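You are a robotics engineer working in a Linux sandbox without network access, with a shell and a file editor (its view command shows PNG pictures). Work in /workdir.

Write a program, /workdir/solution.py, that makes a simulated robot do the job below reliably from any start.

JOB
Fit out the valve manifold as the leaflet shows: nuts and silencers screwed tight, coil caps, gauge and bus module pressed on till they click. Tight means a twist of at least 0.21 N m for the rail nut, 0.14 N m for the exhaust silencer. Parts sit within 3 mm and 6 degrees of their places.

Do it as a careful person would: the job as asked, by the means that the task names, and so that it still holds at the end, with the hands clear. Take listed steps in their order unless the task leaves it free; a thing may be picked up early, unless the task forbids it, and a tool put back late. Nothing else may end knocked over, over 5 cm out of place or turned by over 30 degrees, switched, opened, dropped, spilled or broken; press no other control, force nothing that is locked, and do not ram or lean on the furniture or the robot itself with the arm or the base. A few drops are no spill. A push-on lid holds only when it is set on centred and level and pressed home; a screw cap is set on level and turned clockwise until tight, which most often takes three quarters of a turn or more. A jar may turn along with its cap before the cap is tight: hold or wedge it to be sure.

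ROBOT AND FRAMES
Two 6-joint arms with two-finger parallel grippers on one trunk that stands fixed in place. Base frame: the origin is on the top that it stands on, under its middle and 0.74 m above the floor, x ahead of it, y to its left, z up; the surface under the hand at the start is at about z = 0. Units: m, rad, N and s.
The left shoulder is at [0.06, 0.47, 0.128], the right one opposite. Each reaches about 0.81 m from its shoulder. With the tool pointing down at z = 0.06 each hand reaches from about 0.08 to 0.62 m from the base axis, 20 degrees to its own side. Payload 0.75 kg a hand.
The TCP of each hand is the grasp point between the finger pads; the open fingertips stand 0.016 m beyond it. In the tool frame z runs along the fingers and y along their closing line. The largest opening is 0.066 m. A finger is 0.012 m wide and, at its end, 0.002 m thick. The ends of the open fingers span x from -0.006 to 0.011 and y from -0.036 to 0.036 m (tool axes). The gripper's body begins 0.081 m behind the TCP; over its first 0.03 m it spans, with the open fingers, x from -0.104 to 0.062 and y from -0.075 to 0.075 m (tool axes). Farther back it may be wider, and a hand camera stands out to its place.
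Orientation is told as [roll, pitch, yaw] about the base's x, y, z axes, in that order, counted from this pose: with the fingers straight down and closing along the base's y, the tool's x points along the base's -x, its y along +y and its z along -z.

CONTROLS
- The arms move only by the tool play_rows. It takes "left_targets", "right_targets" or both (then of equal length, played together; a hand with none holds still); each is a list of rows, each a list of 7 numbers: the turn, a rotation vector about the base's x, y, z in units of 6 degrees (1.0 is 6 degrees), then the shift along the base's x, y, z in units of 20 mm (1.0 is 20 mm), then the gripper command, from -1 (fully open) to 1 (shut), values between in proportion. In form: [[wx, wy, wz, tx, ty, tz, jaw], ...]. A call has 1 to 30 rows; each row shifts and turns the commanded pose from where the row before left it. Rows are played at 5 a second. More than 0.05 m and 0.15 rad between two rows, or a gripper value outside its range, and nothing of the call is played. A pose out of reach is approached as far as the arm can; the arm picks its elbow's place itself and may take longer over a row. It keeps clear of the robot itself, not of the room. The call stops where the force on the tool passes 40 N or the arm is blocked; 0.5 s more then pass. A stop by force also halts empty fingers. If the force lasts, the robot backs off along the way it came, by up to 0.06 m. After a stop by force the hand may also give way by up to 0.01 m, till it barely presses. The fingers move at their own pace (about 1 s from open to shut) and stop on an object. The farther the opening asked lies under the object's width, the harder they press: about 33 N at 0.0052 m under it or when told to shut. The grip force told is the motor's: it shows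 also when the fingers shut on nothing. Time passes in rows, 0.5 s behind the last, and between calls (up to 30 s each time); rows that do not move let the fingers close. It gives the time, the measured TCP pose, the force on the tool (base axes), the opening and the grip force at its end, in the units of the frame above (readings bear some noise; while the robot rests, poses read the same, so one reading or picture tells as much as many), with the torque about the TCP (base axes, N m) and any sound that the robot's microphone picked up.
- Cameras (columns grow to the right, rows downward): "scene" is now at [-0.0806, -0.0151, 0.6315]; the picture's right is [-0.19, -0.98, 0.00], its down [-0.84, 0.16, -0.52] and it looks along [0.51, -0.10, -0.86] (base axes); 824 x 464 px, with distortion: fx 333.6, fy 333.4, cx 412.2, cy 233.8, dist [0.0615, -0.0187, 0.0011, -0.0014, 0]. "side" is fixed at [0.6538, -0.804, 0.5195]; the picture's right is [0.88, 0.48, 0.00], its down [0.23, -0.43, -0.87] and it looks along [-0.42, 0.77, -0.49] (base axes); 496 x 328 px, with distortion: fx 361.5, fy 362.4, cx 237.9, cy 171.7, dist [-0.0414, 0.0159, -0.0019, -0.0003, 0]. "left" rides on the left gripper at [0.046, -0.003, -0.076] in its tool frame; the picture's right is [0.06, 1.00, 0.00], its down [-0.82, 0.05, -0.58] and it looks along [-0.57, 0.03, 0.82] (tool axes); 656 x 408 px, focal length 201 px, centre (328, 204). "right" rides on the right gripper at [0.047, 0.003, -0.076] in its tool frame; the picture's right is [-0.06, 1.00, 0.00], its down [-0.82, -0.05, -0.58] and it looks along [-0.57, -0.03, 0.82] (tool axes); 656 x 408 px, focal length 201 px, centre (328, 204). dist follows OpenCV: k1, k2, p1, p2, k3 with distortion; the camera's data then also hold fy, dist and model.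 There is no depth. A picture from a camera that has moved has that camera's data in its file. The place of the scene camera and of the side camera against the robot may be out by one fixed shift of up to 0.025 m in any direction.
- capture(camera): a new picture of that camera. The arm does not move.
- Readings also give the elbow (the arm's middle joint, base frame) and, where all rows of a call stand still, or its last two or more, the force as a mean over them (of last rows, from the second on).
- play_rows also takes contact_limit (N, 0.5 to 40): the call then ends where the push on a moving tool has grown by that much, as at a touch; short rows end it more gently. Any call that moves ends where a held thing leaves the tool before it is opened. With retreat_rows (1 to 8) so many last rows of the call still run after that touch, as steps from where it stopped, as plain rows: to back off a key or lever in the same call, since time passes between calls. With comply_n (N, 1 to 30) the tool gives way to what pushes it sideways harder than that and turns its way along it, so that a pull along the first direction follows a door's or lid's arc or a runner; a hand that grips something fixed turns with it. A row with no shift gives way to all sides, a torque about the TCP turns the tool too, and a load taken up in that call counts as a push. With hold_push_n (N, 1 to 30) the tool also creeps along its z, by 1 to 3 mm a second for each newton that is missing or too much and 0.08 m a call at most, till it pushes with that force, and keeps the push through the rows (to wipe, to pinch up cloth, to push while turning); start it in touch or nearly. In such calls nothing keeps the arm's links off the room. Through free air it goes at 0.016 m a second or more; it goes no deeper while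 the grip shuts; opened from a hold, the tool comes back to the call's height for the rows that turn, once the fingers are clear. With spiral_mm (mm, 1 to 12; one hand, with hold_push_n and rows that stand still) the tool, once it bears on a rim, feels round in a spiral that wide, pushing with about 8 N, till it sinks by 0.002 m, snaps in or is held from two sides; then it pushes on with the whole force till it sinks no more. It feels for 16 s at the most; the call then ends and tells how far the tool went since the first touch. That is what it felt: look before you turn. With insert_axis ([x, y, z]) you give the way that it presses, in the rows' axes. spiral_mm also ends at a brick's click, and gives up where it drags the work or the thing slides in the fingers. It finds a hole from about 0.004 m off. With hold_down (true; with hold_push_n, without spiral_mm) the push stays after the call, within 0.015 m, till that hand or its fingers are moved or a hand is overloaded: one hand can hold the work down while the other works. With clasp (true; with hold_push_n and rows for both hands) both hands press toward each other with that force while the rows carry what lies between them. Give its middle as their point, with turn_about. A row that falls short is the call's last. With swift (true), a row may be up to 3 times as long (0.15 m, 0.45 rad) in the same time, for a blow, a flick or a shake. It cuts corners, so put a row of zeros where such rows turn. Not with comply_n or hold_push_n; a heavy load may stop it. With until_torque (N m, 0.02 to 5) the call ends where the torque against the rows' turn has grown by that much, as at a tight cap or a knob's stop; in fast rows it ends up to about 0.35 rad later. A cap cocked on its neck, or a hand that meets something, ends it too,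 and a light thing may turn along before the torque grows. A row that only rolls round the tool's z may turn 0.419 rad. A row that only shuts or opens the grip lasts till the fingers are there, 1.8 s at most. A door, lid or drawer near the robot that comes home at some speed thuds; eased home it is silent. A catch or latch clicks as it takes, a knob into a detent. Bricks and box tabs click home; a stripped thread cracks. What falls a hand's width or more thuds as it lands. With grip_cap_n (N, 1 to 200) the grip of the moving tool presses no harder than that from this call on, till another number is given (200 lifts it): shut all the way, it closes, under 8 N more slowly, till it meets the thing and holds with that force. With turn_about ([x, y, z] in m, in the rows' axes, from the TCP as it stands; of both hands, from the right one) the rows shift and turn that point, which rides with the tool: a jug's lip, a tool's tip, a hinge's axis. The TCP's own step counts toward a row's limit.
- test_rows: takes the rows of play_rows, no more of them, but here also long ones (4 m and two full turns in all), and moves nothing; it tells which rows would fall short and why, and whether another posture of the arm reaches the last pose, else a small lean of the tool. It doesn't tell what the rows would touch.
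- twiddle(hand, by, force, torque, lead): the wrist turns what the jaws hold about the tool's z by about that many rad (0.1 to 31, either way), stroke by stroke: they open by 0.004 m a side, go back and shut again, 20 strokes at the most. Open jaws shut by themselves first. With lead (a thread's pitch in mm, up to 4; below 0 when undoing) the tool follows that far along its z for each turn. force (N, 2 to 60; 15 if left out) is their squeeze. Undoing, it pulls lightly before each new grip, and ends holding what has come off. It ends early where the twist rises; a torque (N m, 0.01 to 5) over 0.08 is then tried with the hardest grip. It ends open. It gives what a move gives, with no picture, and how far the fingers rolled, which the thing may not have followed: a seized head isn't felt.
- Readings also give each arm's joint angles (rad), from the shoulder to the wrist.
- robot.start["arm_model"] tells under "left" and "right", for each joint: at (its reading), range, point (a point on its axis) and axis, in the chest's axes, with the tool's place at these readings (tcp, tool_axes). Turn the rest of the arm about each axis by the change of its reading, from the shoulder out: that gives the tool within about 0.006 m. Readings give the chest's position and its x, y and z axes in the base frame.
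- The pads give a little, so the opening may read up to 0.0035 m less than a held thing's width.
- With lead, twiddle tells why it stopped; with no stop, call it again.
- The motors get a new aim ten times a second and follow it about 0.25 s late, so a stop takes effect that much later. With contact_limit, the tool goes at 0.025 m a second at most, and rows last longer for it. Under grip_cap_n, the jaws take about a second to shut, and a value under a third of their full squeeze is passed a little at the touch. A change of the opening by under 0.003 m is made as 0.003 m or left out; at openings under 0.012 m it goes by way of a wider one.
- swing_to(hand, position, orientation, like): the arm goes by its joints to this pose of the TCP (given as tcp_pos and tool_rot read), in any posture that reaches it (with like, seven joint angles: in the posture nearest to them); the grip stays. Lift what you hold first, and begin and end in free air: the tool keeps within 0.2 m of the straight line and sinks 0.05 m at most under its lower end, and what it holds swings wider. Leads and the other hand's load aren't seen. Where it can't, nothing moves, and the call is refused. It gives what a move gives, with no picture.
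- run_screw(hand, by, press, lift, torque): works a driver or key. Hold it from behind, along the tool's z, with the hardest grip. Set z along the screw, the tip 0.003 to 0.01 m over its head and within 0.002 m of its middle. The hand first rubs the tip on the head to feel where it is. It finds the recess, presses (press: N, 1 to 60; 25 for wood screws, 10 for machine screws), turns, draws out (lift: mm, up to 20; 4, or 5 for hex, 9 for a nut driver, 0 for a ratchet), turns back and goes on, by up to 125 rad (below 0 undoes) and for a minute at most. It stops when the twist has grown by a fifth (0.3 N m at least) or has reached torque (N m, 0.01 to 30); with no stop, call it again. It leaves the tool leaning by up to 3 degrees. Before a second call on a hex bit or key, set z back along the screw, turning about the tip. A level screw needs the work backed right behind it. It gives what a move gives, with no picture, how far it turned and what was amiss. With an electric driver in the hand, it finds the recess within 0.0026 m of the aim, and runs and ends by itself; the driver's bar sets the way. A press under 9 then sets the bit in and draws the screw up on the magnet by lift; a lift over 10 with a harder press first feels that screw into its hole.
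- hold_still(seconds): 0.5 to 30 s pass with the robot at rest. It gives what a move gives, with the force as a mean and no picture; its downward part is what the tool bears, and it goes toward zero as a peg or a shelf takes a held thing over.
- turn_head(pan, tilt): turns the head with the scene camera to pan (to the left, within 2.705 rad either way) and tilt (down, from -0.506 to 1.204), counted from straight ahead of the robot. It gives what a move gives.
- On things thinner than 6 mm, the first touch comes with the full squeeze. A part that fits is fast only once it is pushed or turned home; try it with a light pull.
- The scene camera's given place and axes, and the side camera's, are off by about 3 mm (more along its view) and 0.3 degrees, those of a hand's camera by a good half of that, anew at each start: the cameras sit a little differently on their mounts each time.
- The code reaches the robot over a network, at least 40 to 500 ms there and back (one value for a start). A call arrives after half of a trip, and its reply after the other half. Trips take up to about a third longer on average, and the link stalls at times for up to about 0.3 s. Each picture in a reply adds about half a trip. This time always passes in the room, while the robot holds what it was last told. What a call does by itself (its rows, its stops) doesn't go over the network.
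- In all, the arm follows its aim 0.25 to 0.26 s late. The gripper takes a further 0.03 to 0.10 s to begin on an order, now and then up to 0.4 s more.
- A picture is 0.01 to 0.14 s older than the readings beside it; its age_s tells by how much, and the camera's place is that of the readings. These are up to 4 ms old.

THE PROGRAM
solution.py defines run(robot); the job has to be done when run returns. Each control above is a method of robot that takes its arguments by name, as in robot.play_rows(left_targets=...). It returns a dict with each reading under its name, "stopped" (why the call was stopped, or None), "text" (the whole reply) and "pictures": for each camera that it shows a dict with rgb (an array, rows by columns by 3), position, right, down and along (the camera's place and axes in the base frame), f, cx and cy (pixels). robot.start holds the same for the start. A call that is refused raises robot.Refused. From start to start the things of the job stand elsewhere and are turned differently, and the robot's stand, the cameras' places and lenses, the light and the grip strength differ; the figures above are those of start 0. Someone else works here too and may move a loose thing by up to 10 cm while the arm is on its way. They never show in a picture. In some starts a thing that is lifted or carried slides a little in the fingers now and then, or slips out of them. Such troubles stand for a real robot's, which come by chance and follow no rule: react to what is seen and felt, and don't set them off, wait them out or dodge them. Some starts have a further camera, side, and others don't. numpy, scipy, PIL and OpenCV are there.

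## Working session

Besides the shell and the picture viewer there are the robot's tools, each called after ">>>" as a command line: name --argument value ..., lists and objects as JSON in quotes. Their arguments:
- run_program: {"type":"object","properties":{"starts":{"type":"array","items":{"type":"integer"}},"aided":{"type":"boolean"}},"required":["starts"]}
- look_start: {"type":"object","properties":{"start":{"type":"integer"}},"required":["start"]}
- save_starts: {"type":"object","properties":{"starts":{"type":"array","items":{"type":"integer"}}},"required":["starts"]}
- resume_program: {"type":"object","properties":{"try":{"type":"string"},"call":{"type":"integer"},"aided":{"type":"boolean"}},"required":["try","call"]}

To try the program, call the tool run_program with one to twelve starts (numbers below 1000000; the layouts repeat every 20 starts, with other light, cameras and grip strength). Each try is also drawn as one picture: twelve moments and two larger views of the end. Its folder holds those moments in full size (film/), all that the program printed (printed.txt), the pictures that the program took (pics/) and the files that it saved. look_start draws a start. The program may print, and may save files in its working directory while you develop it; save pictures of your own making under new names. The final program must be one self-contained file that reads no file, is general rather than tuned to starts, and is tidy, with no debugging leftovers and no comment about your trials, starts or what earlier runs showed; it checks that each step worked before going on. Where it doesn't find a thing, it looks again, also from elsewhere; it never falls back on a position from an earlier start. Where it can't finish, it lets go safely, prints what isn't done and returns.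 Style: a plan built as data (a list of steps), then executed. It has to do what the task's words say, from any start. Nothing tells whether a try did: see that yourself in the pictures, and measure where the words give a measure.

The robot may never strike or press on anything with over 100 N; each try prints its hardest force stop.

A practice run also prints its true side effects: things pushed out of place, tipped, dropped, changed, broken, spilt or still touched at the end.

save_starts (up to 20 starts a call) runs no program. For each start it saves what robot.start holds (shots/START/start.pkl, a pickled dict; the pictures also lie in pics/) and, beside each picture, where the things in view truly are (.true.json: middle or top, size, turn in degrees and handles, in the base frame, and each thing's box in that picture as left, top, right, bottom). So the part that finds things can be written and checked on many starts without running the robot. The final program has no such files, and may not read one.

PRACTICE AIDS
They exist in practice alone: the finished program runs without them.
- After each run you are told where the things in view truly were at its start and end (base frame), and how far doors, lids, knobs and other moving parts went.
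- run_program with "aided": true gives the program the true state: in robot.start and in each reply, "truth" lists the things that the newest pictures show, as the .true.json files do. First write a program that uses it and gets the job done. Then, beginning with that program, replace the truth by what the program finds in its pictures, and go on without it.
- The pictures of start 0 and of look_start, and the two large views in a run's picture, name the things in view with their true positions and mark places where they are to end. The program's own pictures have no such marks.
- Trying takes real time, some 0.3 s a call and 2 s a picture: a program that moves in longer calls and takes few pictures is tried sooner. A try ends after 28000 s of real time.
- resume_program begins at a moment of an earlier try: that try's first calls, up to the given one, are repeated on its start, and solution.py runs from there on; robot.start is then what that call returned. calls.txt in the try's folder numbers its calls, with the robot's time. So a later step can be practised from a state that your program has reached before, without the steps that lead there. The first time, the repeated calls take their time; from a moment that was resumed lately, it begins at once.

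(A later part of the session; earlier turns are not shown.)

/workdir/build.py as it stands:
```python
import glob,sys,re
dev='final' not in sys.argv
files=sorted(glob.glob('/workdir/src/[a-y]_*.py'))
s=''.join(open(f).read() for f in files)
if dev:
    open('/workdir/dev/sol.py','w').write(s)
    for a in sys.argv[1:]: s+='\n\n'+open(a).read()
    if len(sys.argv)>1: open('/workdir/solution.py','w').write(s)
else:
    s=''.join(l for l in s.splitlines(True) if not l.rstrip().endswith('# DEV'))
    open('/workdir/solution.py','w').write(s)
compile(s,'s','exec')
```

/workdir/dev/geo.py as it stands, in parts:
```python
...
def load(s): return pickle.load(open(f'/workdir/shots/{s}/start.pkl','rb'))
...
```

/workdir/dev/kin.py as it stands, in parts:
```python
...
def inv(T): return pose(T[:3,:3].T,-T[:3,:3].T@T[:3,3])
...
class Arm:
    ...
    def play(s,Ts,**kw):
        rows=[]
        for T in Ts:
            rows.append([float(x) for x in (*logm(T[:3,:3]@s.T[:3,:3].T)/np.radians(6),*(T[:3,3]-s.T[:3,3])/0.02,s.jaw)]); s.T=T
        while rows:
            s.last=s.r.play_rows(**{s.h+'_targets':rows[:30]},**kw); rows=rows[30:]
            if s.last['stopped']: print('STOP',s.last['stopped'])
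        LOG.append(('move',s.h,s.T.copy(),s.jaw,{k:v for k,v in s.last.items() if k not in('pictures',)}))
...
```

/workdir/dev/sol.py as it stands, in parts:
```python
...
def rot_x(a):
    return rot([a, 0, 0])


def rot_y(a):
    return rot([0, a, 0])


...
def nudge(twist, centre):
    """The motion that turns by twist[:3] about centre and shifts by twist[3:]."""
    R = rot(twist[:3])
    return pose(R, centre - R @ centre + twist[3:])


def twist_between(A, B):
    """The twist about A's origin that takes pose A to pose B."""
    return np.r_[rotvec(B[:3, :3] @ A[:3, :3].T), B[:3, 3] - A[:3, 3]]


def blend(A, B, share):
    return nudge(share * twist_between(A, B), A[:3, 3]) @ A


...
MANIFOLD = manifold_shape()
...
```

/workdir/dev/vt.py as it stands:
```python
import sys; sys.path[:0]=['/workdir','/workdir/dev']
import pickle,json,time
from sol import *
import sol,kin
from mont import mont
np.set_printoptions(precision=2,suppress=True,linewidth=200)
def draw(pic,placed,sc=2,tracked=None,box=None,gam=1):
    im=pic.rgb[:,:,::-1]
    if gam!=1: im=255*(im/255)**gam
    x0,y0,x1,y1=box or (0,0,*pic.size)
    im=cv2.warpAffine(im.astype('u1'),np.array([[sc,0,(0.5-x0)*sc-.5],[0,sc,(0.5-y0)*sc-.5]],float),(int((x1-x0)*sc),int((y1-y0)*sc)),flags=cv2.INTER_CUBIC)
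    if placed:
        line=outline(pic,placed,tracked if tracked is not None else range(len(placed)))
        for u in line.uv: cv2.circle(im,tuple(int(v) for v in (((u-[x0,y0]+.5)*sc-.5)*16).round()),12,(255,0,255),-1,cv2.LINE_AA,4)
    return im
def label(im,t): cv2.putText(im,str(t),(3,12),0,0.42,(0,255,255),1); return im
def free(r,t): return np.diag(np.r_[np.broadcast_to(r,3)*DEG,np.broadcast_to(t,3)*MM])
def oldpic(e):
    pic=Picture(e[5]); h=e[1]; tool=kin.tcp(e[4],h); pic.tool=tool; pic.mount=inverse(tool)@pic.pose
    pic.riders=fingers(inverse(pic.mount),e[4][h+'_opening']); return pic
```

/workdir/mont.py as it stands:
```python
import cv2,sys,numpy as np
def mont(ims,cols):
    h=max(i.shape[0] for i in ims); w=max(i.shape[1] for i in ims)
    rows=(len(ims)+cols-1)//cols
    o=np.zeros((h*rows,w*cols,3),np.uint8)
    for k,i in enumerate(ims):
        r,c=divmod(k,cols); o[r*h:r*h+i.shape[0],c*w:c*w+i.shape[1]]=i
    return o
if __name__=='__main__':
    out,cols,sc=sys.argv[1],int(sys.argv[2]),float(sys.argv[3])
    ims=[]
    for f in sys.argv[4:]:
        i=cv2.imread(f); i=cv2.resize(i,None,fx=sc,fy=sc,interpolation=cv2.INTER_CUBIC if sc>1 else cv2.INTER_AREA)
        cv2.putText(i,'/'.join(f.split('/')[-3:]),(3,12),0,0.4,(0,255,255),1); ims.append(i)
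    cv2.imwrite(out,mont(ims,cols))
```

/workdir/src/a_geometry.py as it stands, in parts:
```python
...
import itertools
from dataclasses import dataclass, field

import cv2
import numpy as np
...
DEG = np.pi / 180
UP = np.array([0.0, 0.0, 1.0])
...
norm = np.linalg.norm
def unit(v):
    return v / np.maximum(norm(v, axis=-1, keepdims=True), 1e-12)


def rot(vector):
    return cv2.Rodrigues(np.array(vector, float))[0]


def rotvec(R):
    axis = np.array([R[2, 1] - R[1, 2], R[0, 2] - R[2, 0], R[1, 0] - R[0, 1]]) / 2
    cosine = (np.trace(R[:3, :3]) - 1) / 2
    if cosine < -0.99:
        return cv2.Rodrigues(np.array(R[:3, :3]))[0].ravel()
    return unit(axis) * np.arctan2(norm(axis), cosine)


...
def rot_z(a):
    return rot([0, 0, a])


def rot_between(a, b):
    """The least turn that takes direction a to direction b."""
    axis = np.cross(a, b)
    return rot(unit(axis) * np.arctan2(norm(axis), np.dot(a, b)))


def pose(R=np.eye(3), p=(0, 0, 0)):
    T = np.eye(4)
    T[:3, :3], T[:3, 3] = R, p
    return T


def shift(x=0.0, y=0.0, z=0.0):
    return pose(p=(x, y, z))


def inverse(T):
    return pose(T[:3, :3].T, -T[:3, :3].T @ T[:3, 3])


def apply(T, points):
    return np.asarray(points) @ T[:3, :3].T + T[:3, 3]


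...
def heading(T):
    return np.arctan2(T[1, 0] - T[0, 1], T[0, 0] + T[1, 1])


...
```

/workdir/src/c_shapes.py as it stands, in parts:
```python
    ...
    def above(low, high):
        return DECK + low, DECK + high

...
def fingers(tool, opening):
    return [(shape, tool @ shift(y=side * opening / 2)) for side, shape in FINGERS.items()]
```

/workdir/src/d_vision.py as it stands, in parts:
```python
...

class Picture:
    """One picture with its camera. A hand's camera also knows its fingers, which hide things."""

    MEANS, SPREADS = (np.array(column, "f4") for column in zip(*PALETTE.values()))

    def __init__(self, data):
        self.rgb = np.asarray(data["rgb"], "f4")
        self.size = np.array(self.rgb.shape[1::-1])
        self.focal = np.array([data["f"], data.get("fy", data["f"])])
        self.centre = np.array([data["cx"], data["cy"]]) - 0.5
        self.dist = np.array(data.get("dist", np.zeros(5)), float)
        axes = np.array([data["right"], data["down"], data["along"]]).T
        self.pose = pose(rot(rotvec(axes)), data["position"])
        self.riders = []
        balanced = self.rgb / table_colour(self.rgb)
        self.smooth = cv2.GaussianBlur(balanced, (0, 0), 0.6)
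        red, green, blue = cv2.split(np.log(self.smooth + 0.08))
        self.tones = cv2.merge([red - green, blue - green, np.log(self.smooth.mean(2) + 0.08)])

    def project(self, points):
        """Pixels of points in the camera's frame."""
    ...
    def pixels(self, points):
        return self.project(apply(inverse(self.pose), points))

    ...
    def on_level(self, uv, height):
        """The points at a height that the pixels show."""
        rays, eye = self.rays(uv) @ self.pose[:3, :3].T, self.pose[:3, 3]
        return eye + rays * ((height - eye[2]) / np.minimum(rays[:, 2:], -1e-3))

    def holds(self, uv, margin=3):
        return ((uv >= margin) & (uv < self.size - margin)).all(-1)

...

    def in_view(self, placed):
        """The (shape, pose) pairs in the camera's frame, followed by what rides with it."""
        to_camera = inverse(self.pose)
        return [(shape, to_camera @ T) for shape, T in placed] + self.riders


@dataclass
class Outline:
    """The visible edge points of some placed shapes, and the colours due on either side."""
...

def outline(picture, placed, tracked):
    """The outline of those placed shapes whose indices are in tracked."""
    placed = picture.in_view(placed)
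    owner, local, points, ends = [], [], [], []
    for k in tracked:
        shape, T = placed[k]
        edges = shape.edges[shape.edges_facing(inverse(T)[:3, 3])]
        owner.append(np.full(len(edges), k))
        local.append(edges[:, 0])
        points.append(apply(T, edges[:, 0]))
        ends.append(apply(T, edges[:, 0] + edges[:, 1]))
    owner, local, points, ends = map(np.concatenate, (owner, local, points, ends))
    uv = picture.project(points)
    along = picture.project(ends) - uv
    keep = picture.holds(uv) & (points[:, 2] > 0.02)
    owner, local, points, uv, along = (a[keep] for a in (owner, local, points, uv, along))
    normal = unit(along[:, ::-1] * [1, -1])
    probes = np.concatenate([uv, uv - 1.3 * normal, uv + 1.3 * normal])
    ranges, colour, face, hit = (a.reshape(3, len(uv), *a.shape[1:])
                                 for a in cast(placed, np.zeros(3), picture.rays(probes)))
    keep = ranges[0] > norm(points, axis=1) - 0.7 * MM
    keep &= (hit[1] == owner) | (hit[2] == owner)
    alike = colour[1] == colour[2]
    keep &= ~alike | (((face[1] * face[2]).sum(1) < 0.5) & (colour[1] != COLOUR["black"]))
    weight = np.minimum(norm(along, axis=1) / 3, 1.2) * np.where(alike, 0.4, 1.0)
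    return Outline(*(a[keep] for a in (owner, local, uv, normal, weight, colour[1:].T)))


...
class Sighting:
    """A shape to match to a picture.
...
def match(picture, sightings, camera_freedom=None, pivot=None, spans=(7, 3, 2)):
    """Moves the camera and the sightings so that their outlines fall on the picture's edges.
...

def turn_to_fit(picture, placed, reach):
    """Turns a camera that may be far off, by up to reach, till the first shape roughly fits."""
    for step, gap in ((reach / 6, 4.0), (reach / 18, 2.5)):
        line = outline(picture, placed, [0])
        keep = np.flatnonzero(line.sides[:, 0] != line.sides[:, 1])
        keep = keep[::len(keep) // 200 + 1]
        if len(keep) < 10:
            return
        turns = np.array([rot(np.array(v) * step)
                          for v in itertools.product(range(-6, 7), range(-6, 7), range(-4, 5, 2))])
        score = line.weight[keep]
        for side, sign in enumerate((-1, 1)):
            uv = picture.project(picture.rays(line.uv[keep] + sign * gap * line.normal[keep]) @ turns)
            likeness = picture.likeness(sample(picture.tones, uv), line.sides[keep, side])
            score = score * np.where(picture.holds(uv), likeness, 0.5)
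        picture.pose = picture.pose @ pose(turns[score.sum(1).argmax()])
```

```bash
cd /workdir && python - <<'E'
s=open('src/d_vision.py').read()
i=s.index('def turn_to_fit')
s=s[:i]+'''def best_turn(picture, placed, turns, gap):
    """Which of some turns of the camera best lays the first shape's colours on the picture.

    Looks gap pixels to either side of the outline. Gives the score, from 0 to 1, and the turn.
    """
    line = outline(picture, placed, [0], gap, most=260)
    keep = line.sides[:, 0] != line.sides[:, 1]
    if keep.sum() < 8:
        return 0.0, np.eye(3)
    score = line.weight[keep] / line.weight[keep].sum()
    for side, sign in enumerate((-1, 1)):
        rays = picture.rays(line.uv[keep] + sign * gap * line.normal[keep])
        uv = picture.project(rays.astype("f4") @ turns)
        column, row = np.rint(uv).clip(0, picture.size - 1).astype(int).transpose(2, 0, 1)
        share = picture.shares[line.sides[keep, side], row, column]
        score = score * np.where(picture.holds(uv), share, 0.5)
    score = score.sum(1)
    return score.max(), turns[score.argmax()].astype(float)


def turns_about(ray, step, count, rolls=(0,)):
    """A grid of turns that swing a ray aside by up to count steps, and roll about it."""
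    axes = rot_between(UP, unit(ray)) * step
    steps = range(-count, count + 1)
    return np.array([rot(axes @ v) for v in itertools.product(steps, steps, rolls)], "f4")


def turn_to_fit(picture, placed, reach):
    """Turns a camera that may be far off, by up to reach, till the first shape roughly fits."""
    ray = apply(inverse(picture.pose), placed[0][1][:3, 3])
    for step, gap in ((reach / 7, 3.5), (reach / 20, 2.0)):
        _, turn = best_turn(picture, placed, turns_about(ray, step, 7, range(-4, 5, 2)), gap)
        picture.pose = picture.pose @ pose(rot(rotvec(turn)))


def scan(picture, shape, poses, others, reach, step):
    """Slides each of some poses, level, by up to reach; gives (score, pose) pairs, best first."""
    results, turns, aimed = [], None, None
    for T in poses:
        middle = apply(T, shape.middle)
        ray = apply(inverse(picture.pose), middle)
        if aimed is None or norm(ray - aimed) > 0.02:
            turns, aimed = turns_about(ray, step / norm(ray), round(reach / step)), ray
        gap = max(1.3, 0.8 * step * picture.focal[0] / norm(ray))
        score, turn = best_turn(picture, [(shape, T)] + others, turns, gap)
        found = picture.on_level(picture.project(ray @ turn), middle[2])[0]
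        results.append((score, shift(*(found - middle)) @ T))
    return sorted(results, key=lambda result: -result[0])
'''
s=s.replace('def outline(picture, placed, tracked):','def outline(picture, placed, tracked, gap=1.3, most=2000):')
s=s.replace('''    keep = picture.holds(uv) & (points[:, 2] > 0.02)
''','''    keep = np.flatnonzero(picture.holds(uv) & (points[:, 2] > 0.02))
    keep = keep[::len(keep) // most + 1]
''')
s=s.replace('uv - 1.3 * normal, uv + 1.3 * normal','uv - gap * normal, uv + gap * normal')
s=s.replace('''    def in_view(self''','''    @cached_property
    def shares(self):
        """For each colour a map of how likely each pixel is to show it."""
        tones = cv2.split(self.tones)
        maps = []
        for means, spreads in zip(self.MEANS, self.SPREADS):
            misfit = sum(np.square((t - m) / s) for t, m, s in zip(tones, means, spreads))
            maps.append(1 / np.square(np.square(1 + misfit / 8)))
        maps = np.array(maps)
        return (maps / np.maximum(maps.max(0), 0.02)).astype("f2")

    def in_view(self''')
open('src/d_vision.py','w').write(s)
s=open('src/a_geometry.py').read()
s=s.replace('from dataclasses import dataclass, field\n','from dataclasses import dataclass, field\nfrom functools import cached_property\n')
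open('src/a_geometry.py','w').write(s)
E
python build.py; cd dev; cat > t11.py <<'E'
from vt import *
ims=[]
for s in range(20):
    o=pickle.load(open(f'../shots/{s}/start.pkl','rb'));t=time.time();pic=Picture(o['pictures']['scene'])
    poses=[pose(rot_z(-90*DEG),(x,y,0)) for x in (.2,.28,.36,.44) for y in (-.16,-.08,0,.08,.16)]
    r=scan(pic,MANIFOLD,poses,[],0.048,0.004)
    r2=scan(pic,MANIFOLD,[T@pose(rot_z(a*DEG)) for _,T in r[:3] for a in (-4,-2,0,2,4)],[],0.01,0.002)
    sg=Sighting(MANIFOLD,r2[0][1],free((0,0,2),(10,10,0)));match(pic,[sg],free(.3,6),spans=(3,2))
    print(s,'%.2f %.2f sup %.2f ext %.0f'%(r[0][0],r2[0][0],sg.support,sg.extent),sg.pose[:3,3]*1e3,'%.1f'%(heading(sg.pose)/DEG),'t %.2f'%(time.time()-t),o['left_tcp_pos'],o['right_tcp_pos'])
    u=pic.pixels(sg.pose[:3,3]).astype(int)
    ims.append(label(draw(pic,[(MANIFOLD,sg.pose)],1.5,box=(u[0]-110,u[1]-70,u[0]+110,u[1]+60)),s))
cv2.imwrite('../v/a.png',np.vstack([np.hstack(ims[k:k+4]) for k in range(0,20,4)]))
E
python t11.py
```

```text
0 0.61 0.72 sup 0.88 ext 322 [341.85 -97.46   0.  ] -90.1 t 0.96 [0.3409, 0.0974, 0.2471] [0.3446, -0.2383, 0.2488]
1 0.42 0.43 sup 0.99 ext 373 [337.28  -7.26   0.  ] -89.8 t 0.91 [0.3345, 0.1173, 0.2483] [0.33, -0.1307, 0.248]
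2 0.67 0.72 sup 0.97 ext 305 [285.16 -44.25   0.  ] -89.9 t 0.91 [0.3359, 0.1127, 0.2478] [0.3363, -0.1118, 0.2471]
3 0.62 0.53 sup 0.96 ext 398 [279.15  -3.3    0.  ] -90.2 t 0.85 [0.3303, 0.1295, 0.2773] [0.3418, -0.0932, 0.2473]
4 0.51 0.51 sup 0.93 ext 344 [346.75  -3.33   0.  ] -89.8 t 0.85 [0.3196, 0.1533, 0.2481] [0.3134, -0.1654, 0.248]
5 0.52 0.53 sup 0.98 ext 369 [290.81  91.04   0.  ] -90.1 t 0.84 [0.3038, 0.288, 0.3482] [0.289, -0.0229, 0.2464]
6 0.44 0.46 sup 0.96 ext 324 [348.52  45.74   0.  ] -90.2 t 0.91 [0.3099, 0.2819, 0.3383] [0.2888, -0.0278, 0.2468]
7 0.48 0.55 sup 0.84 ext 302 [335.02 -10.6    0.  ] -90.3 t 0.96 [0.3199, 0.1537, 0.249] [0.323, -0.1457, 0.2485]
8 0.56 0.61 sup 0.98 ext 308 [ 346.43 -110.27    0.  ] -90.1 t 0.96 [0.3445, 0.0831, 0.2465] [0.3889, -0.3046, 0.2488]
9 0.52 0.68 sup 0.99 ext 309 [327.14 108.4    0.  ] -90.0 t 0.93 [0.3739, 0.3963, 0.2488] [0.3961, -0.4697, 0.2045]
10 0.56 0.60 sup 0.99 ext 380 [295.95  -1.07   0.  ] -90.0 t 0.89 [0.2897, 0.014, 0.2468] [0.3093, -0.2818, 0.3061]
11 0.53 0.62 sup 0.91 ext 292 [341.15 -92.16   0.  ] -90.1 t 0.86 [0.3034, 0.184, 0.2689] [0.3347, -0.1173, 0.2474]
12 0.63 0.59 sup 0.95 ext 391 [287.21   9.47   0.  ] -90.0 t 0.89 [0.3465, 0.3263, 0.2873] [0.3962, -0.4702, 0.2042]
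13 0.66 0.59 sup 0.96 ext 394 [279.05   5.27   0.  ] -89.7 t 0.96 [0.3337, 0.1192, 0.2724] [0.3138, -0.1643, 0.2487]
14 0.41 0.48 sup 0.98 ext 333 [339.99   2.4    0.  ] -90.1 t 0.95 [0.3083, 0.1748, 0.2485] [0.3264, -0.1379, 0.2483]
15 0.42 0.45 sup 0.95 ext 308 [ 340.37 -109.02    0.  ] -90.2 t 0.91 [0.3437, 0.0873, 0.2466] [0.3118, -0.1683, 0.2485]
16 0.55 0.74 sup 0.99 ext 328 [232.59  43.31   0.  ] -90.2 t 0.93 [0.358, 0.3164, 0.2494] [0.2886, -0.0295, 0.2468]
17 0.46 0.44 sup 0.96 ext 388 [293.   -61.12   0.  ] -90.2 t 0.92 [0.32, 0.1509, 0.2482] [0.3958, -0.4706, 0.2438]
18 0.73 0.73 sup 0.92 ext 294 [348.52   6.15   0.  ] -89.8 t 0.89 [0.3284, 0.1335, 0.2473] [0.3313, -0.125, 0.2481]
19 0.52 0.74 sup 0.97 ext 408 [239.73  -7.15   0.  ] -90.1 t 0.84 [0.327, 0.1367, 0.2805] [0.2719, -0.1009, 0.2941]
```

View /workdir/v/a.png

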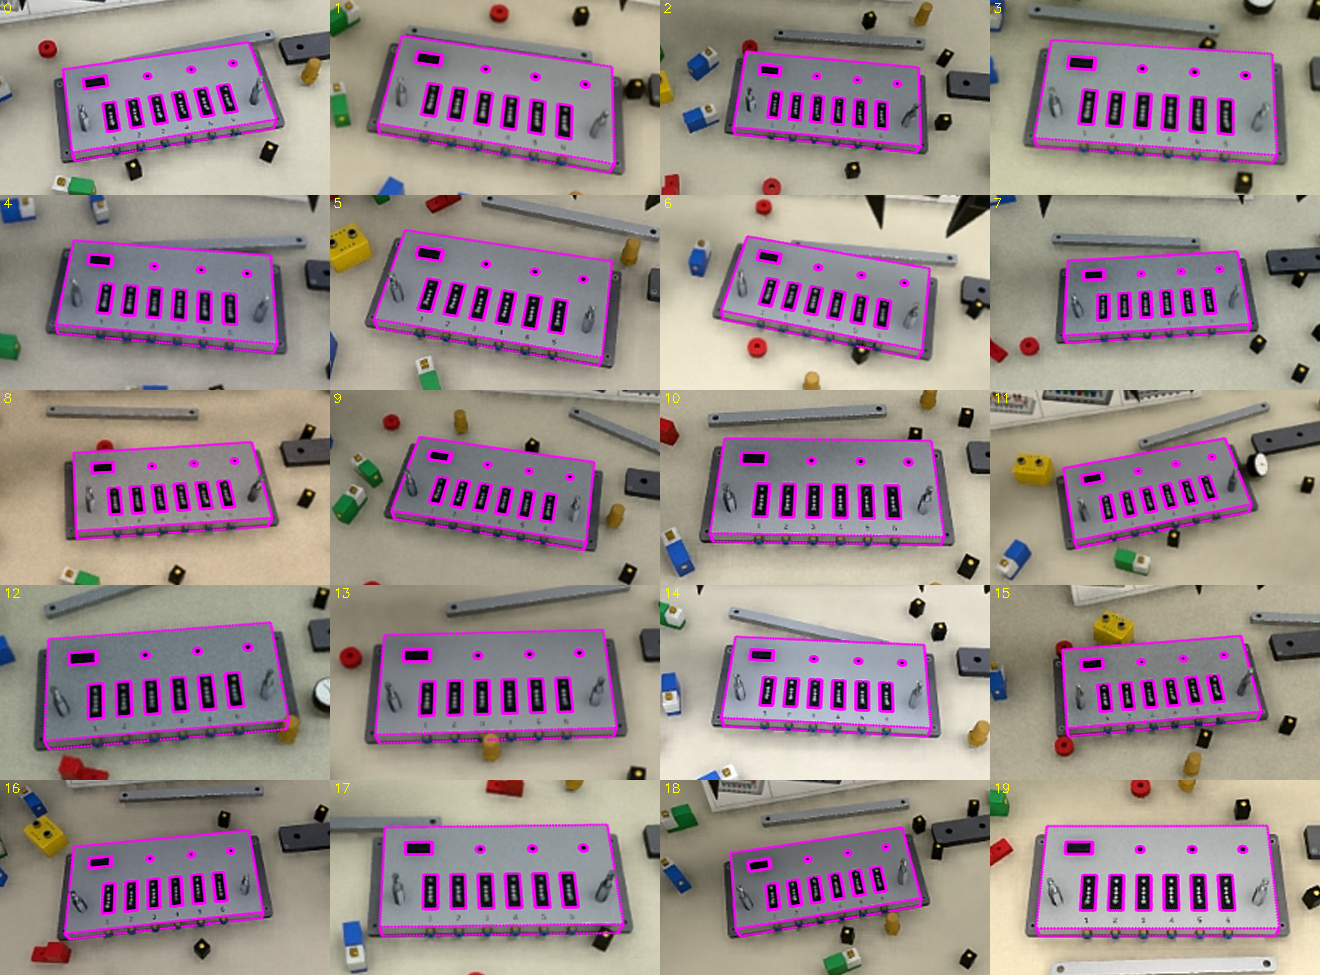

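```bash
cd /workdir && cat > src/e_arm.py <<'E'


# ---------------------------------------------------------------------------------------- arms

SHOULDERS = {"left": np.array([0.06, 0.47, 0.128]), "right": np.array([0.06, -0.47, 0.128])}
UPPER_ARM, FOREARM, HAND, BEND = 0.30585, 0.30002, 0.1997, 0.19596
WIDEST = 0.066


def forward(shoulder, q):
    """The tool's pose at the joint angles q."""
    swivel = rot_z(q[0])
    upper, fore = q[1] + BEND, q[1] + q[2]
    wrist = [UPPER_ARM * np.sin(upper) + FOREARM * np.sin(fore), 0,
             UPPER_ARM * np.cos(upper) + FOREARM * np.cos(fore)]
    R = swivel @ rot_y(fore) @ rot_z(q[3]) @ rot_y(q[4]) @ rot_z(q[5])
    return pose(R, shoulder + swivel @ wrist + HAND * R[:, 2])


def backward(shoulder, T):
    """The joint angles for a tool pose, or for an array of them; too far a pose gets a straight arm."""
    wrist = T[..., :3, 3] - HAND * T[..., :3, 2] - shoulder
    x, y, z = np.moveaxis(wrist, -1, 0)
    cosine = (x * x + y * y + z * z - UPPER_ARM ** 2 - FOREARM ** 2) / (2 * UPPER_ARM * FOREARM)
    elbow, swivel = np.arccos(np.clip(cosine, -1, 1)), np.arctan2(y, x)
    upper = (np.arctan2(np.hypot(x, y), z)
             - np.arctan2(FOREARM * np.sin(elbow), UPPER_ARM + FOREARM * np.cos(elbow)))
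    c1, s1, c2, s2 = (f(a)[..., None] for a in (swivel, upper + elbow) for f in (np.cos, np.sin))
    out, aside = c1 * T[..., 0, :3] + s1 * T[..., 1, :3], c1 * T[..., 1, :3] - s1 * T[..., 0, :3]
    under, ahead = c2 * out - s2 * T[..., 2, :3], s2 * out + c2 * T[..., 2, :3]
    return np.stack([swivel, upper - BEND, elbow + BEND, np.arctan2(aside[..., 2], under[..., 2]),
                     np.arccos(np.clip(ahead[..., 2], -1, 1)),
                     np.arctan2(ahead[..., 1], -ahead[..., 0])], -1)


def straight(A, B, step=0.03):
    """Poses from A to B in a line, a row apart."""
    twist = twist_between(A, B)
    count = int(max(norm(twist[3:]) / step, norm(twist[:3]) / 0.12)) + 1
    return [blend(A, B, (k + 1) / count) for k in range(count)]


class Arm:
    """One arm. Its methods take and give true tool poses, not those that the motors report.

    errors holds what makes the two differ: the joints' offsets, the tilt and shift of the
    mounting, the links' bending, and the tilt and shift of the hand's camera.
    """

    ERROR_SPREADS = np.repeat([0.02, 0.06, 0.025, 0.04, 0.005, 0.002, 0.008, 0.003, 0.0015],
                              [3, 1, 1, 1, 3, 3, 4, 3, 3])

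    def __init__(self, robot, name):
        self.robot, self.name, self.shoulder = robot, name, SHOULDERS[name]
        self.errors = np.zeros(len(self.ERROR_SPREADS))
        self.read(robot.start)
        self.nominal_mount = inverse(self.reading) @ camera_pose(robot.start["pictures"][name])
        self.drag = np.zeros(6)
        self.aim = forward(self.shoulder, self.joints + self.lead(self.joints))
        self.jaw = WIDEST

    def read(self, reply):
        roll, pitch, yaw = reply[f"{self.name}_tool_rot"]
        self.reading = pose(rot_z(yaw) @ rot_y(pitch) @ rot_x(roll) @ DOWNWARD,
                            reply[f"{self.name}_tcp_pos"])
        self.joints = backward(self.shoulder, self.reading)
        self.opening = reply[f"{self.name}_opening"]
        self.force = np.array(reply[f"{self.name}_contact_force"])
        self.reply = reply

    @staticmethod
    def offsets(q, errors):
        upper, fore, hand = np.sin([q[1] + BEND, q[1] + q[2], q[1] + q[2] + q[4]])
        return errors[:6] + [0, errors[12] * upper + errors[13] * fore, errors[14] * fore,
                             0, errors[15] * hand, 0]

    def tool_at(self, q, errors):
        return (nudge(errors[6:12], self.shoulder)
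                @ forward(self.shoulder, q + self.offsets(q, errors)))

    def mount_at(self, errors):
        return self.nominal_mount @ nudge(errors[16:], np.zeros(3))

    @property
    def tool(self):
        return self.tool_at(self.joints, self.errors)

    @property
    def mount(self):
        return self.mount_at(self.errors)

    def joints_for(self, T):
        q = backward(self.shoulder, inverse(nudge(self.errors[6:12], self.shoulder)) @ T)
        return q - self.offsets(q - self.errors[:6], self.errors)

    def lead(self, q):
        """How far the motors must aim past q to get there against weight and friction."""
        upper, fore, hand = np.sin([q[1] + BEND, q[1] + q[2], q[1] + q[2] + q[4]])
        sag = [0, 12 + 18 * upper, 17 * fore - 9, -14 * np.sin(q[3]) * np.sin(q[4]),
               5 * hand - 1.5, 0]
        friction = np.array([2.6, 13 + 10 * upper, 7.5, 2.3, 3.7, 3.4])
        return (friction * self.drag - sag) * 1e-3

    def rows_for(self, path):
        """The rows that take the tool along a path of poses."""
        rows, course = [], self.joints
        for T in path:
            q = self.joints_for(T)
            self.drag, course = np.clip(self.drag + (q - course) / 0.6e-3, -1, 1), q
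            aim = forward(self.shoulder, q + self.lead(q))
            twist = twist_between(self.aim, aim)
            count = int(max(norm(twist[:3]) / 0.148, norm(twist[3:]) / 0.049)) + 1
            row = [*twist[:3] / (6 * DEG * count), *twist[3:] / (0.02 * count),
                   1 - 2 * self.jaw / WIDEST]
            rows += [[float(value) for value in row]] * count
            self.aim = aim
        return rows, course

    def call(self, control, **arguments):
        """Runs one of the robot's controls; tells whether it ran to its end."""
        self.read(getattr(self.robot, control)(**arguments))
        trace(self, control, arguments)  # DEV
        if self.reply["stopped"] or "out of reach" in self.reply["text"]:
            self.aim = self.reading
            return False
        return True

    def follow(self, path, free=True, **options):
        """Moves along a path. In free air, where the arm ends up corrects the idea of its aim."""
        rows, goal = self.rows_for(path)
        for first in range(0, len(rows), 30):
            if not self.call("play_rows", **{f"{self.name}_targets": rows[first:first + 30]},
                             **options):
                return False
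        if free:
            miss = self.joints - goal
            gain = np.where(np.abs(miss) > 0.006, 0.8, 0.45 * np.abs(self.drag))
            self.aim = forward(self.shoulder, backward(self.shoulder, self.aim) + gain * miss)
        return True

    def move(self, T, step=0.03, **options):
        return self.follow(straight(self.tool, T, step), **options)

    def settle(self, T, within=0.6 * MM, tries=4):
        """Moves to a pose till the tool is that near to it, seen from above."""
        for _ in range(tries):
            miss = twist_between(self.tool, T)
            if max(norm(miss[3:5]), abs(miss[5]) / 3, norm(miss[:3]) * 0.04) < within:
                return True
            self.move(T)
        return False

    def strain(self, T):
        """How awkward a tool pose, or each of an array, is for the arm; over 1 is out of bounds."""
        swivel, shoulder, elbow, _, wrist, roll = np.moveaxis(backward(self.shoulder, T), -1, 0)
        outward = -np.sin(swivel) * np.sign(self.shoulder[1])
        radius = norm(T[..., :2, 3] - HAND * T[..., :2, 2] - self.shoulder[:2], axis=-1)
        nearness = [(0.75 - elbow) / 0.3, (0.25 - radius) / 0.06, (wrist - 1.95) / 0.17,
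                    (0.6 - wrist) / 0.3, (np.abs(roll) - 2.6) / 0.22,
                    (-0.3 * np.sin(shoulder) * outward - 0.05) / 0.04,
                    (np.abs(swivel) - 1.9) / 0.4]
        return np.maximum(np.max(nearness, axis=0), 0)

    def eased(self, T):
        """The pose, leant toward or away from the shoulder as far as it takes to reach it well."""
        axis = unit(np.cross(UP, T[:3, 3] - self.shoulder))
        angles = np.arange(-50, 51, 2) * DEG
        poses = np.array([pose(rot(axis * a) @ T[:3, :3], T[:3, 3]) for a in angles])
        return poses[np.argmin(np.maximum(self.strain(poses), 0.9) + 0.3 * np.abs(angles))]

    def sweep(self, A, B):
        """Poses from A to B with every joint turning evenly, and without dipping."""
        a, b = backward(self.shoulder, A), backward(self.shoulder, B)
        path = [A]
        for share in np.linspace(0, 1, 161):
            T = forward(self.shoulder, a + share * (b - a))
            T[2, 3] = max(T[2, 3], min(A[2, 3], B[2, 3]))
            twist = twist_between(path[-1], T)
            if norm(twist[:3]) > 0.115 or norm(twist[3:]) > 0.036:
                path.append(T)
        return path[1:] + [B]

    def route(self, start, goal, height):
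        """A path that rises to a height, crosses over and comes down."""
        over = [T if T[2, 3] >= height else self.eased(shift(z=height - T[2, 3]) @ T)
                for T in (start, goal)]
        return straight(start, over[0]) + self.sweep(*over) + straight(over[1], goal)

    def set_jaw(self, opening):
        self.jaw = float(np.clip(opening, 0, WIDEST))
        row = [0.0] * 6 + [1 - 2 * self.jaw / WIDEST]
        self.call("play_rows", **{f"{self.name}_targets": [row]})

    def picture(self):
        picture = Picture(self.robot.capture(camera=self.name)["pictures"][self.name])
        picture.pose = self.tool @ self.mount
        picture.riders = fingers(inverse(self.mount), self.opening)
        return picture


class Calibration:
    """Fits the arms' errors and the manifold's place to the views that the hands had of it."""

    PLACE_FREEDOM = np.diag([0, 0, 0.3 * DEG, 0.012, 0.012, 0.002])[:, 2:]
    SCATTER = np.diag([0.05 * DEG] * 3 + [0.2 * MM] * 3) ** 2

    def __init__(self, arms, rough):
        self.arms, self.rough, self.manifold = arms, rough, rough
        self.size = len(Arm.ERROR_SPREADS)
        self.state = np.zeros(2 * self.size + self.PLACE_FREEDOM.shape[1])
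        self.covariance = np.eye(len(self.state))
        self.views = []

    def slots(self, arm):
        first = self.arms.index(arm) * self.size
        return np.r_[first:first + self.size, 2 * self.size:len(self.state)]

    def place(self, values):
        return nudge(self.PLACE_FREEDOM @ values, self.rough[:3, 3]) @ self.rough

    def expected(self, arm, q, values):
        """The pose against the manifold of a frame that rides with the camera, near the TCP."""
        errors = values[:self.size] * Arm.ERROR_SPREADS
        return (inverse(self.place(values[self.size:])) @ arm.tool_at(q, errors)
                @ arm.mount_at(errors) @ inverse(arm.nominal_mount))

    def linearised(self, arm, q):
        values = self.state[self.slots(arm)]
        T = self.expected(arm, q, values)
        slopes = [twist_between(T, self.expected(arm, q, values + step)) / 1e-3
                  for step in np.eye(len(values)) * 1e-3]
        return values, T, np.array(slopes).T

    def freedom(self, arm):
        """The twists about the TCP by which the arm's camera is now in doubt."""
        slopes = np.kron(np.eye(2), self.manifold[:3, :3]) @ self.linearised(arm, arm.joints)[2]
        covariance = self.covariance[np.ix_(self.slots(arm), self.slots(arm))]
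        return np.linalg.cholesky(4 * slopes @ covariance @ slopes.T + 12 * self.SCATTER)

    def add(self, arm, camera, doubt):
        """Takes in that the arm's camera was seen to be at a pose, with a covariance."""
        turn = np.kron(np.eye(2), self.manifold[:3, :3])
        seen = inverse(self.manifold) @ camera @ inverse(arm.nominal_mount)
        weight = np.linalg.inv(2 * turn.T @ doubt @ turn + self.SCATTER)
        self.views.append([arm, arm.joints, seen, weight, self.linearised(arm, arm.joints)])
        for _ in range(3):
            self.refit()
        self.manifold = self.place(self.state[2 * self.size:])
        for each in self.arms:
            each.errors = self.state[self.slots(each)][:self.size] * Arm.ERROR_SPREADS

    def refit(self):
        information, gradient = np.eye(len(self.state)), -self.state
        for view in self.views:
            arm, q, seen, weight, (values, _, _) = view
            slots = self.slots(arm)
            if norm(self.state[slots] - values) > 0.5:
                view[-1] = self.linearised(arm, q)
            values, expected, slopes = view[-1]
            miss = twist_between(expected, seen) - slopes @ (self.state[slots] - values)
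            if view is not self.views[-1]:
                weight = weight / (1 + miss @ weight @ miss / 25)
            information[np.ix_(slots, slots)] += slopes.T @ weight @ slopes
            gradient[slots] += slopes.T @ weight @ miss
        self.covariance = np.linalg.inv(information)
        self.state = self.state + self.covariance @ gradient
E
python - <<'E'
s=open('/workdir/src/d_vision.py').read()
s=s.replace('''        axes = np.array([data["right"], data["down"], data["along"]]).T
        self.pose = pose(rot(rotvec(axes)), data["position"])
''','''        self.pose = camera_pose(data)
        self.data = data  # DEV
''')
s=s.replace('''class Picture:''','''def camera_pose(data):
    axes = np.array([data["right"], data["down"], data["along"]]).T
    return pose(rot(rotvec(axes)), data["position"])


class Picture:''')
s=s.replace('''@dataclass
class Sighting''','''def leeway(degrees, millimetres):
    """A freedom to turn about and shift along x, y and z by so much."""
    spreads = np.r_[np.broadcast_to(degrees, 3) * DEG, np.broadcast_to(millimetres, 3) * MM]
    return np.diag(spreads)[:, spreads > 0]


@dataclass
class Sighting''')
open('/workdir/src/d_vision.py','w').write(s)
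E
cat > dev/trace.py <<'E'
import pickle,time,os
np.set_printoptions(precision=1,suppress=True,linewidth=200)
_LOG=open('log.txt','w'); _N=[0]
def log(*a): print(*a,file=_LOG,flush=True)
_STD=('_tcp_pos','_tool_rot','_contact_force','_ft_torque','_opening','_finger_force','_joint angles','_elbow','chest','head pan','clock','joints allow')
def trace(arm,control,args):
    r=arm.reply; extra=[l for l in r['text'].splitlines() if not any(k in l.split(':')[0] for k in _STD)]
    a={k:(len(v) if k.endswith('targets') else v) for k,v in args.items()}
    log('%.1f'%r['clock'],arm.name[0],control if control!='play_rows' else '',*[f'{k}={v}' if not k.endswith('targets') else f'n{v}' for k,v in a.items()],'tool',arm.tool[:3,3]*1e3,'F',arm.force,'Mz %.2f'%r[arm.name+'_ft_torque'][2],'op %.1f/%.0f'%(arm.opening*1e3,r[arm.name+'_finger_force']),*extra)
def keep(pic,tag,**more):
    _N[0]+=1; os.makedirs('k',exist_ok=True)
    d=dict(data=pic.data,pose=pic.pose,riders=[T for _,T in pic.riders],tag=tag,**more)
    pickle.dump(d,open('k/%03d.pkl'%_N[0],'wb')); return _N[0]
def dump(bench):
    pickle.dump(bench,open('state.pkl','wb'))
E
cat > dev/ex0.py <<'E'
def find_manifold(robot):
    pic=Picture(robot.start['pictures']['scene'])
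    poses=[pose(rot_z(-90*DEG),(x,y,0)) for x in (.2,.28,.36,.44) for y in (-.16,-.08,0,.08,.16)]
    r=scan(pic,MANIFOLD,poses,[],0.048,0.004)
    r2=scan(pic,MANIFOLD,[T@pose(rot_z(a*DEG)) for _,T in r[:3] for a in (-4,-2,0,2,4)],[],0.01,0.002)
    sg=Sighting(MANIFOLD,r2[0][1],leeway((0,0,2),(10,10,0)));match(pic,[sg],leeway(.3,6),spans=(3,2))
    return sg.pose
def viewpoint(arm,target,distance,roll,tilt=(0,0),off=8*DEG):
    swivel=np.arctan2(*(target-arm.shoulder)[1::-1])
    R=rot_z(swivel)@rot([tilt[1]*DEG,-tilt[0]*DEG,0])@DOWNWARD@rot_z(roll)
    eye=target-distance*R@[np.sin(off),0,np.cos(off)]
    return pose(R,eye-R@arm.mount[:3,3])
def calib_look(arm,cal,tag='cal'):
    pic=arm.picture(); F=cal.freedom(arm); pivot=(pic.pose@inverse(arm.nominal_mount))[:3,3]; p0=pic.pose.copy()
    spread=norm(F[:3],2)+norm(F[3:],2)/0.2
    if spread>2*DEG:
        turn_to_fit(pic,[(MANIFOLD,cal.manifold)],min(1.2*spread,14*DEG))
    sg=Sighting(MANIFOLD,cal.manifold); match(pic,[sg],F,pivot,spans=(9,5) if spread>2*DEG else (5,))
    doubt=match(pic,[sg],leeway(2,6),(pic.pose@inverse(arm.nominal_mount))[:3,3],spans=(3,2))
    tw=twist_between(p0@inverse(arm.nominal_mount),pic.pose@inverse(arm.nominal_mount))
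    ok=sg.support>0.75 and sg.extent>100
    if ok: cal.add(arm,pic.pose,doubt)
    pic.pose=arm.tool@arm.mount
    n=keep(pic,tag,manifold=cal.manifold,truth=arm.reply.get('truth'),tool=arm.tool,opening=arm.opening)
    log(' look',n,tag,'spread %.1f sup %.2f ext %.0f'%(spread/DEG,sg.support,sg.extent),'innov',tw[:3]/DEG,tw[3:]/MM)
    return pic
def go(arm,T,h=0.15):
    ok=arm.follow(arm.route(arm.tool,T,h)); tw=twist_between(T,arm.tool); log('   miss',tw[:3]/DEG,tw[3:]/MM); return ok
def park(arm): go(arm,pose(DOWNWARD,arm.shoulder*[1,0.95,0]+[0.3,0,0.25]))
def setup(robot):
    arms=[Arm(robot,h) for h in SHOULDERS]; cal=Calibration(arms,find_manifold(robot))
    park(arms[0])
    for arm in arms[::-1]:
        s=np.sign(arm.shoulder[1])
        for u,d,roll,tilt in ((60,.24,-55,(10,0)),(90,.17,-140,(0,0)),(90,.17,-40,(0,20)),(30,.16,40,(25,0)),(90,.15,125,(0,-15))):
            T=viewpoint(arm,apply(cal.manifold,[-s*u*MM,0,DECK*MM]),d,s*roll*DEG,tilt); T[2,3]=max(T[2,3],0.125)
            go(arm,arm.eased(T),0.125); calib_look(arm,cal)
        log(arm.name,'q',arm.errors[:6]/DEG,'base',arm.errors[6:12]*1e3,'sag',arm.errors[12:16]*1e3,'mount',arm.errors[16:]*1e3,'M',cal.manifold[:3,3]*1e3)
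        park(arm)
    return arms,cal
E
cat > dev/ex1.py <<'E'
def run(robot):
    arms,cal=setup(robot)
    o=robot.capture(camera='scene'); pic=Picture(o['pictures']['scene']); truth=o['truth']
    turn_to_fit(pic,[(MANIFOLD,cal.manifold)],2.5*DEG)
    d=pic.on_level(pic.pixels(cal.manifold[:3,3]),0)[0]; u=pic.pixels(cal.manifold[:3,3]); pic.pose=camera_pose(pic.data); pic.pose[:3,3]+=cal.manifold[:3,3]*[1,1,0]-pic.on_level(u,0)[0]
    sg=Sighting(MANIFOLD,cal.manifold);match(pic,[sg],leeway(.3,10),spans=(4,2)); keep(pic,'scene',truth=truth,manifold=cal.manifold)
    things=[(t['name'],np.array(t['centre'])) for t in truth]
    y=cv2.blur((pic.shares[COLOUR['yellow']]>0.7).astype('f4'),(13,13)); v,u=np.unravel_index(y.argmax(),y.shape)
    things.append(('bus',pic.on_level(np.array([u,v]),0.025)[0]))
    for (mx,my),uv in GAUGES.items():
        if norm(cal.manifold[:2,3]-[mx,my])<0.012: things.append(('gauge',pic.on_level(np.array(uv),0.04)[0]))
    things.append(('leaflet',apply(cal.manifold,[-0.08,0.10,0])));things.append(('rack',apply(cal.manifold,[0.28,0.05,0])))
    seen={}
    for arm in arms:
        for name,p in things:
            r=norm((p-arm.shoulder)[:2])
            if p[1]*arm.shoulder[1]<0 or r<0.27 or seen.get(name,0)>=1: continue
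            seen[name]=1
            views=((.17,-120,(0,0)),(.11,-40,(-25,0)),(.11,0,(0,35)),(.11,40,(40,0)),(.11,100,(0,-35)))
            if name in('leaflet','rack'): views=((.25,0,(0,0)),(.25,140,(10,0)))
            if len(seen)%2: views=views[::-1]
            for d,roll,tilt in views:
                T=viewpoint(arm,p,d,roll*DEG,tilt); T=viewpoint(arm,p,d+max(0,0.095-T[2,3])*1.2,roll*DEG,tilt)
                q=inverse(cal.manifold)@T
                if abs(q[0,3])<0.19 and abs(q[1,3]+0.037)<0.07: T[2,3]=max(T[2,3],0.125)
                w=T[:3,3]-0.1*T[:3,2]
                if arm.strain(T)>1 or norm(w[:2])<0.17 or (w[0]>cal.manifold[0,3]+0.13 and -0.25<w[1]-cal.manifold[1,3]<0.42): continue
                go(arm,T,0.125); calib_look(arm,cal,name)
        log(arm.name,'q',arm.errors[:6]/DEG,'base',arm.errors[6:12]*1e3,'sag',arm.errors[12:16]*1e3,'mount',arm.errors[16:]*1e3,'M',cal.manifold[:3,3]*1e3)
        park(arm)
E
python mont.py v/a.png 2 1 shots/{11,12,16,5}/pics/000_scene.png
```

```text
(no output)
```

View /workdir/v/a.png

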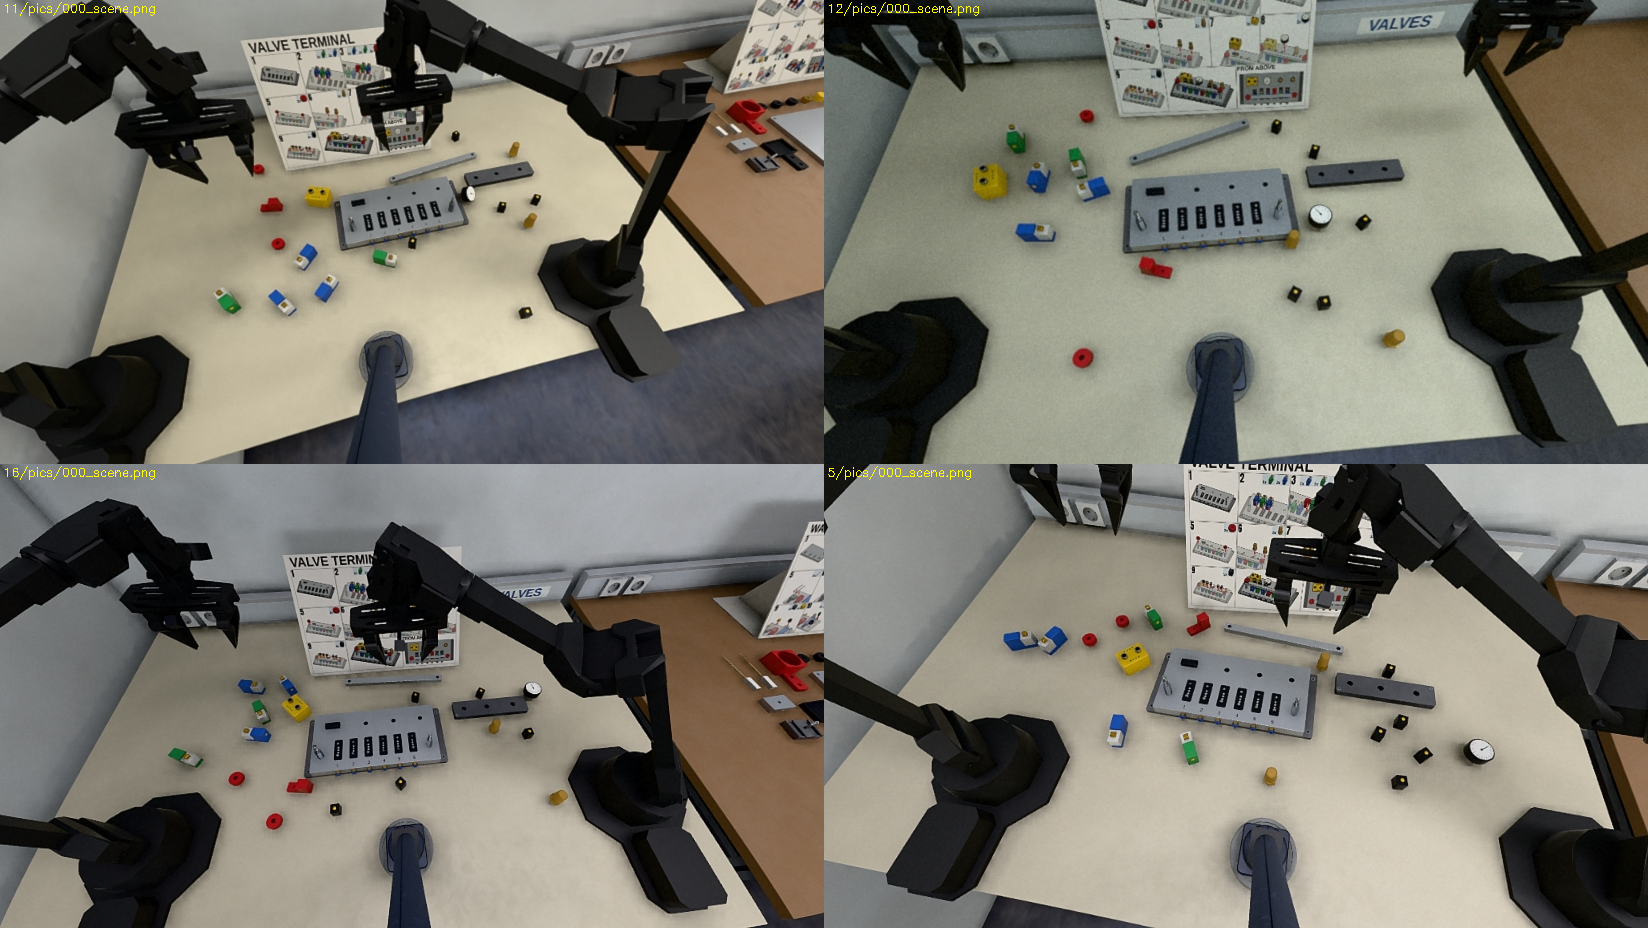

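```bash
cd /workdir && python build.py && cd dev && python - <<'E'
from vt import *
G={}
for s,uv,m in ((12,(496,215),(.29,.009)),(5,(654,285),(.294,.089)),(11,(468,193),(.349,-.092))):
    pic=Picture(pickle.load(open(f'../shots/{s}/start.pkl','rb'))['pictures']['scene']);G[m]=[float(round(x,3)) for x in pic.on_level(np.array(uv),0.04)[0]]
s=open('ex1.py').read().replace("pic.on_level(np.array(uv),0.04)[0]","np.array(uv)").replace('<0.012','<0.02')
open('ex1.py','w').write(f'GAUGES={G}\n'+s);print(G)
E
cd ..; python build.py dev/trace.py dev/ex0.py dev/ex1.py
```

```text
{(0.29, 0.009): [0.247, -0.194, 0.04], (0.294, 0.089): [0.241, -0.35, 0.04], (0.349, -0.092): [0.341, -0.272, 0.04]}
```

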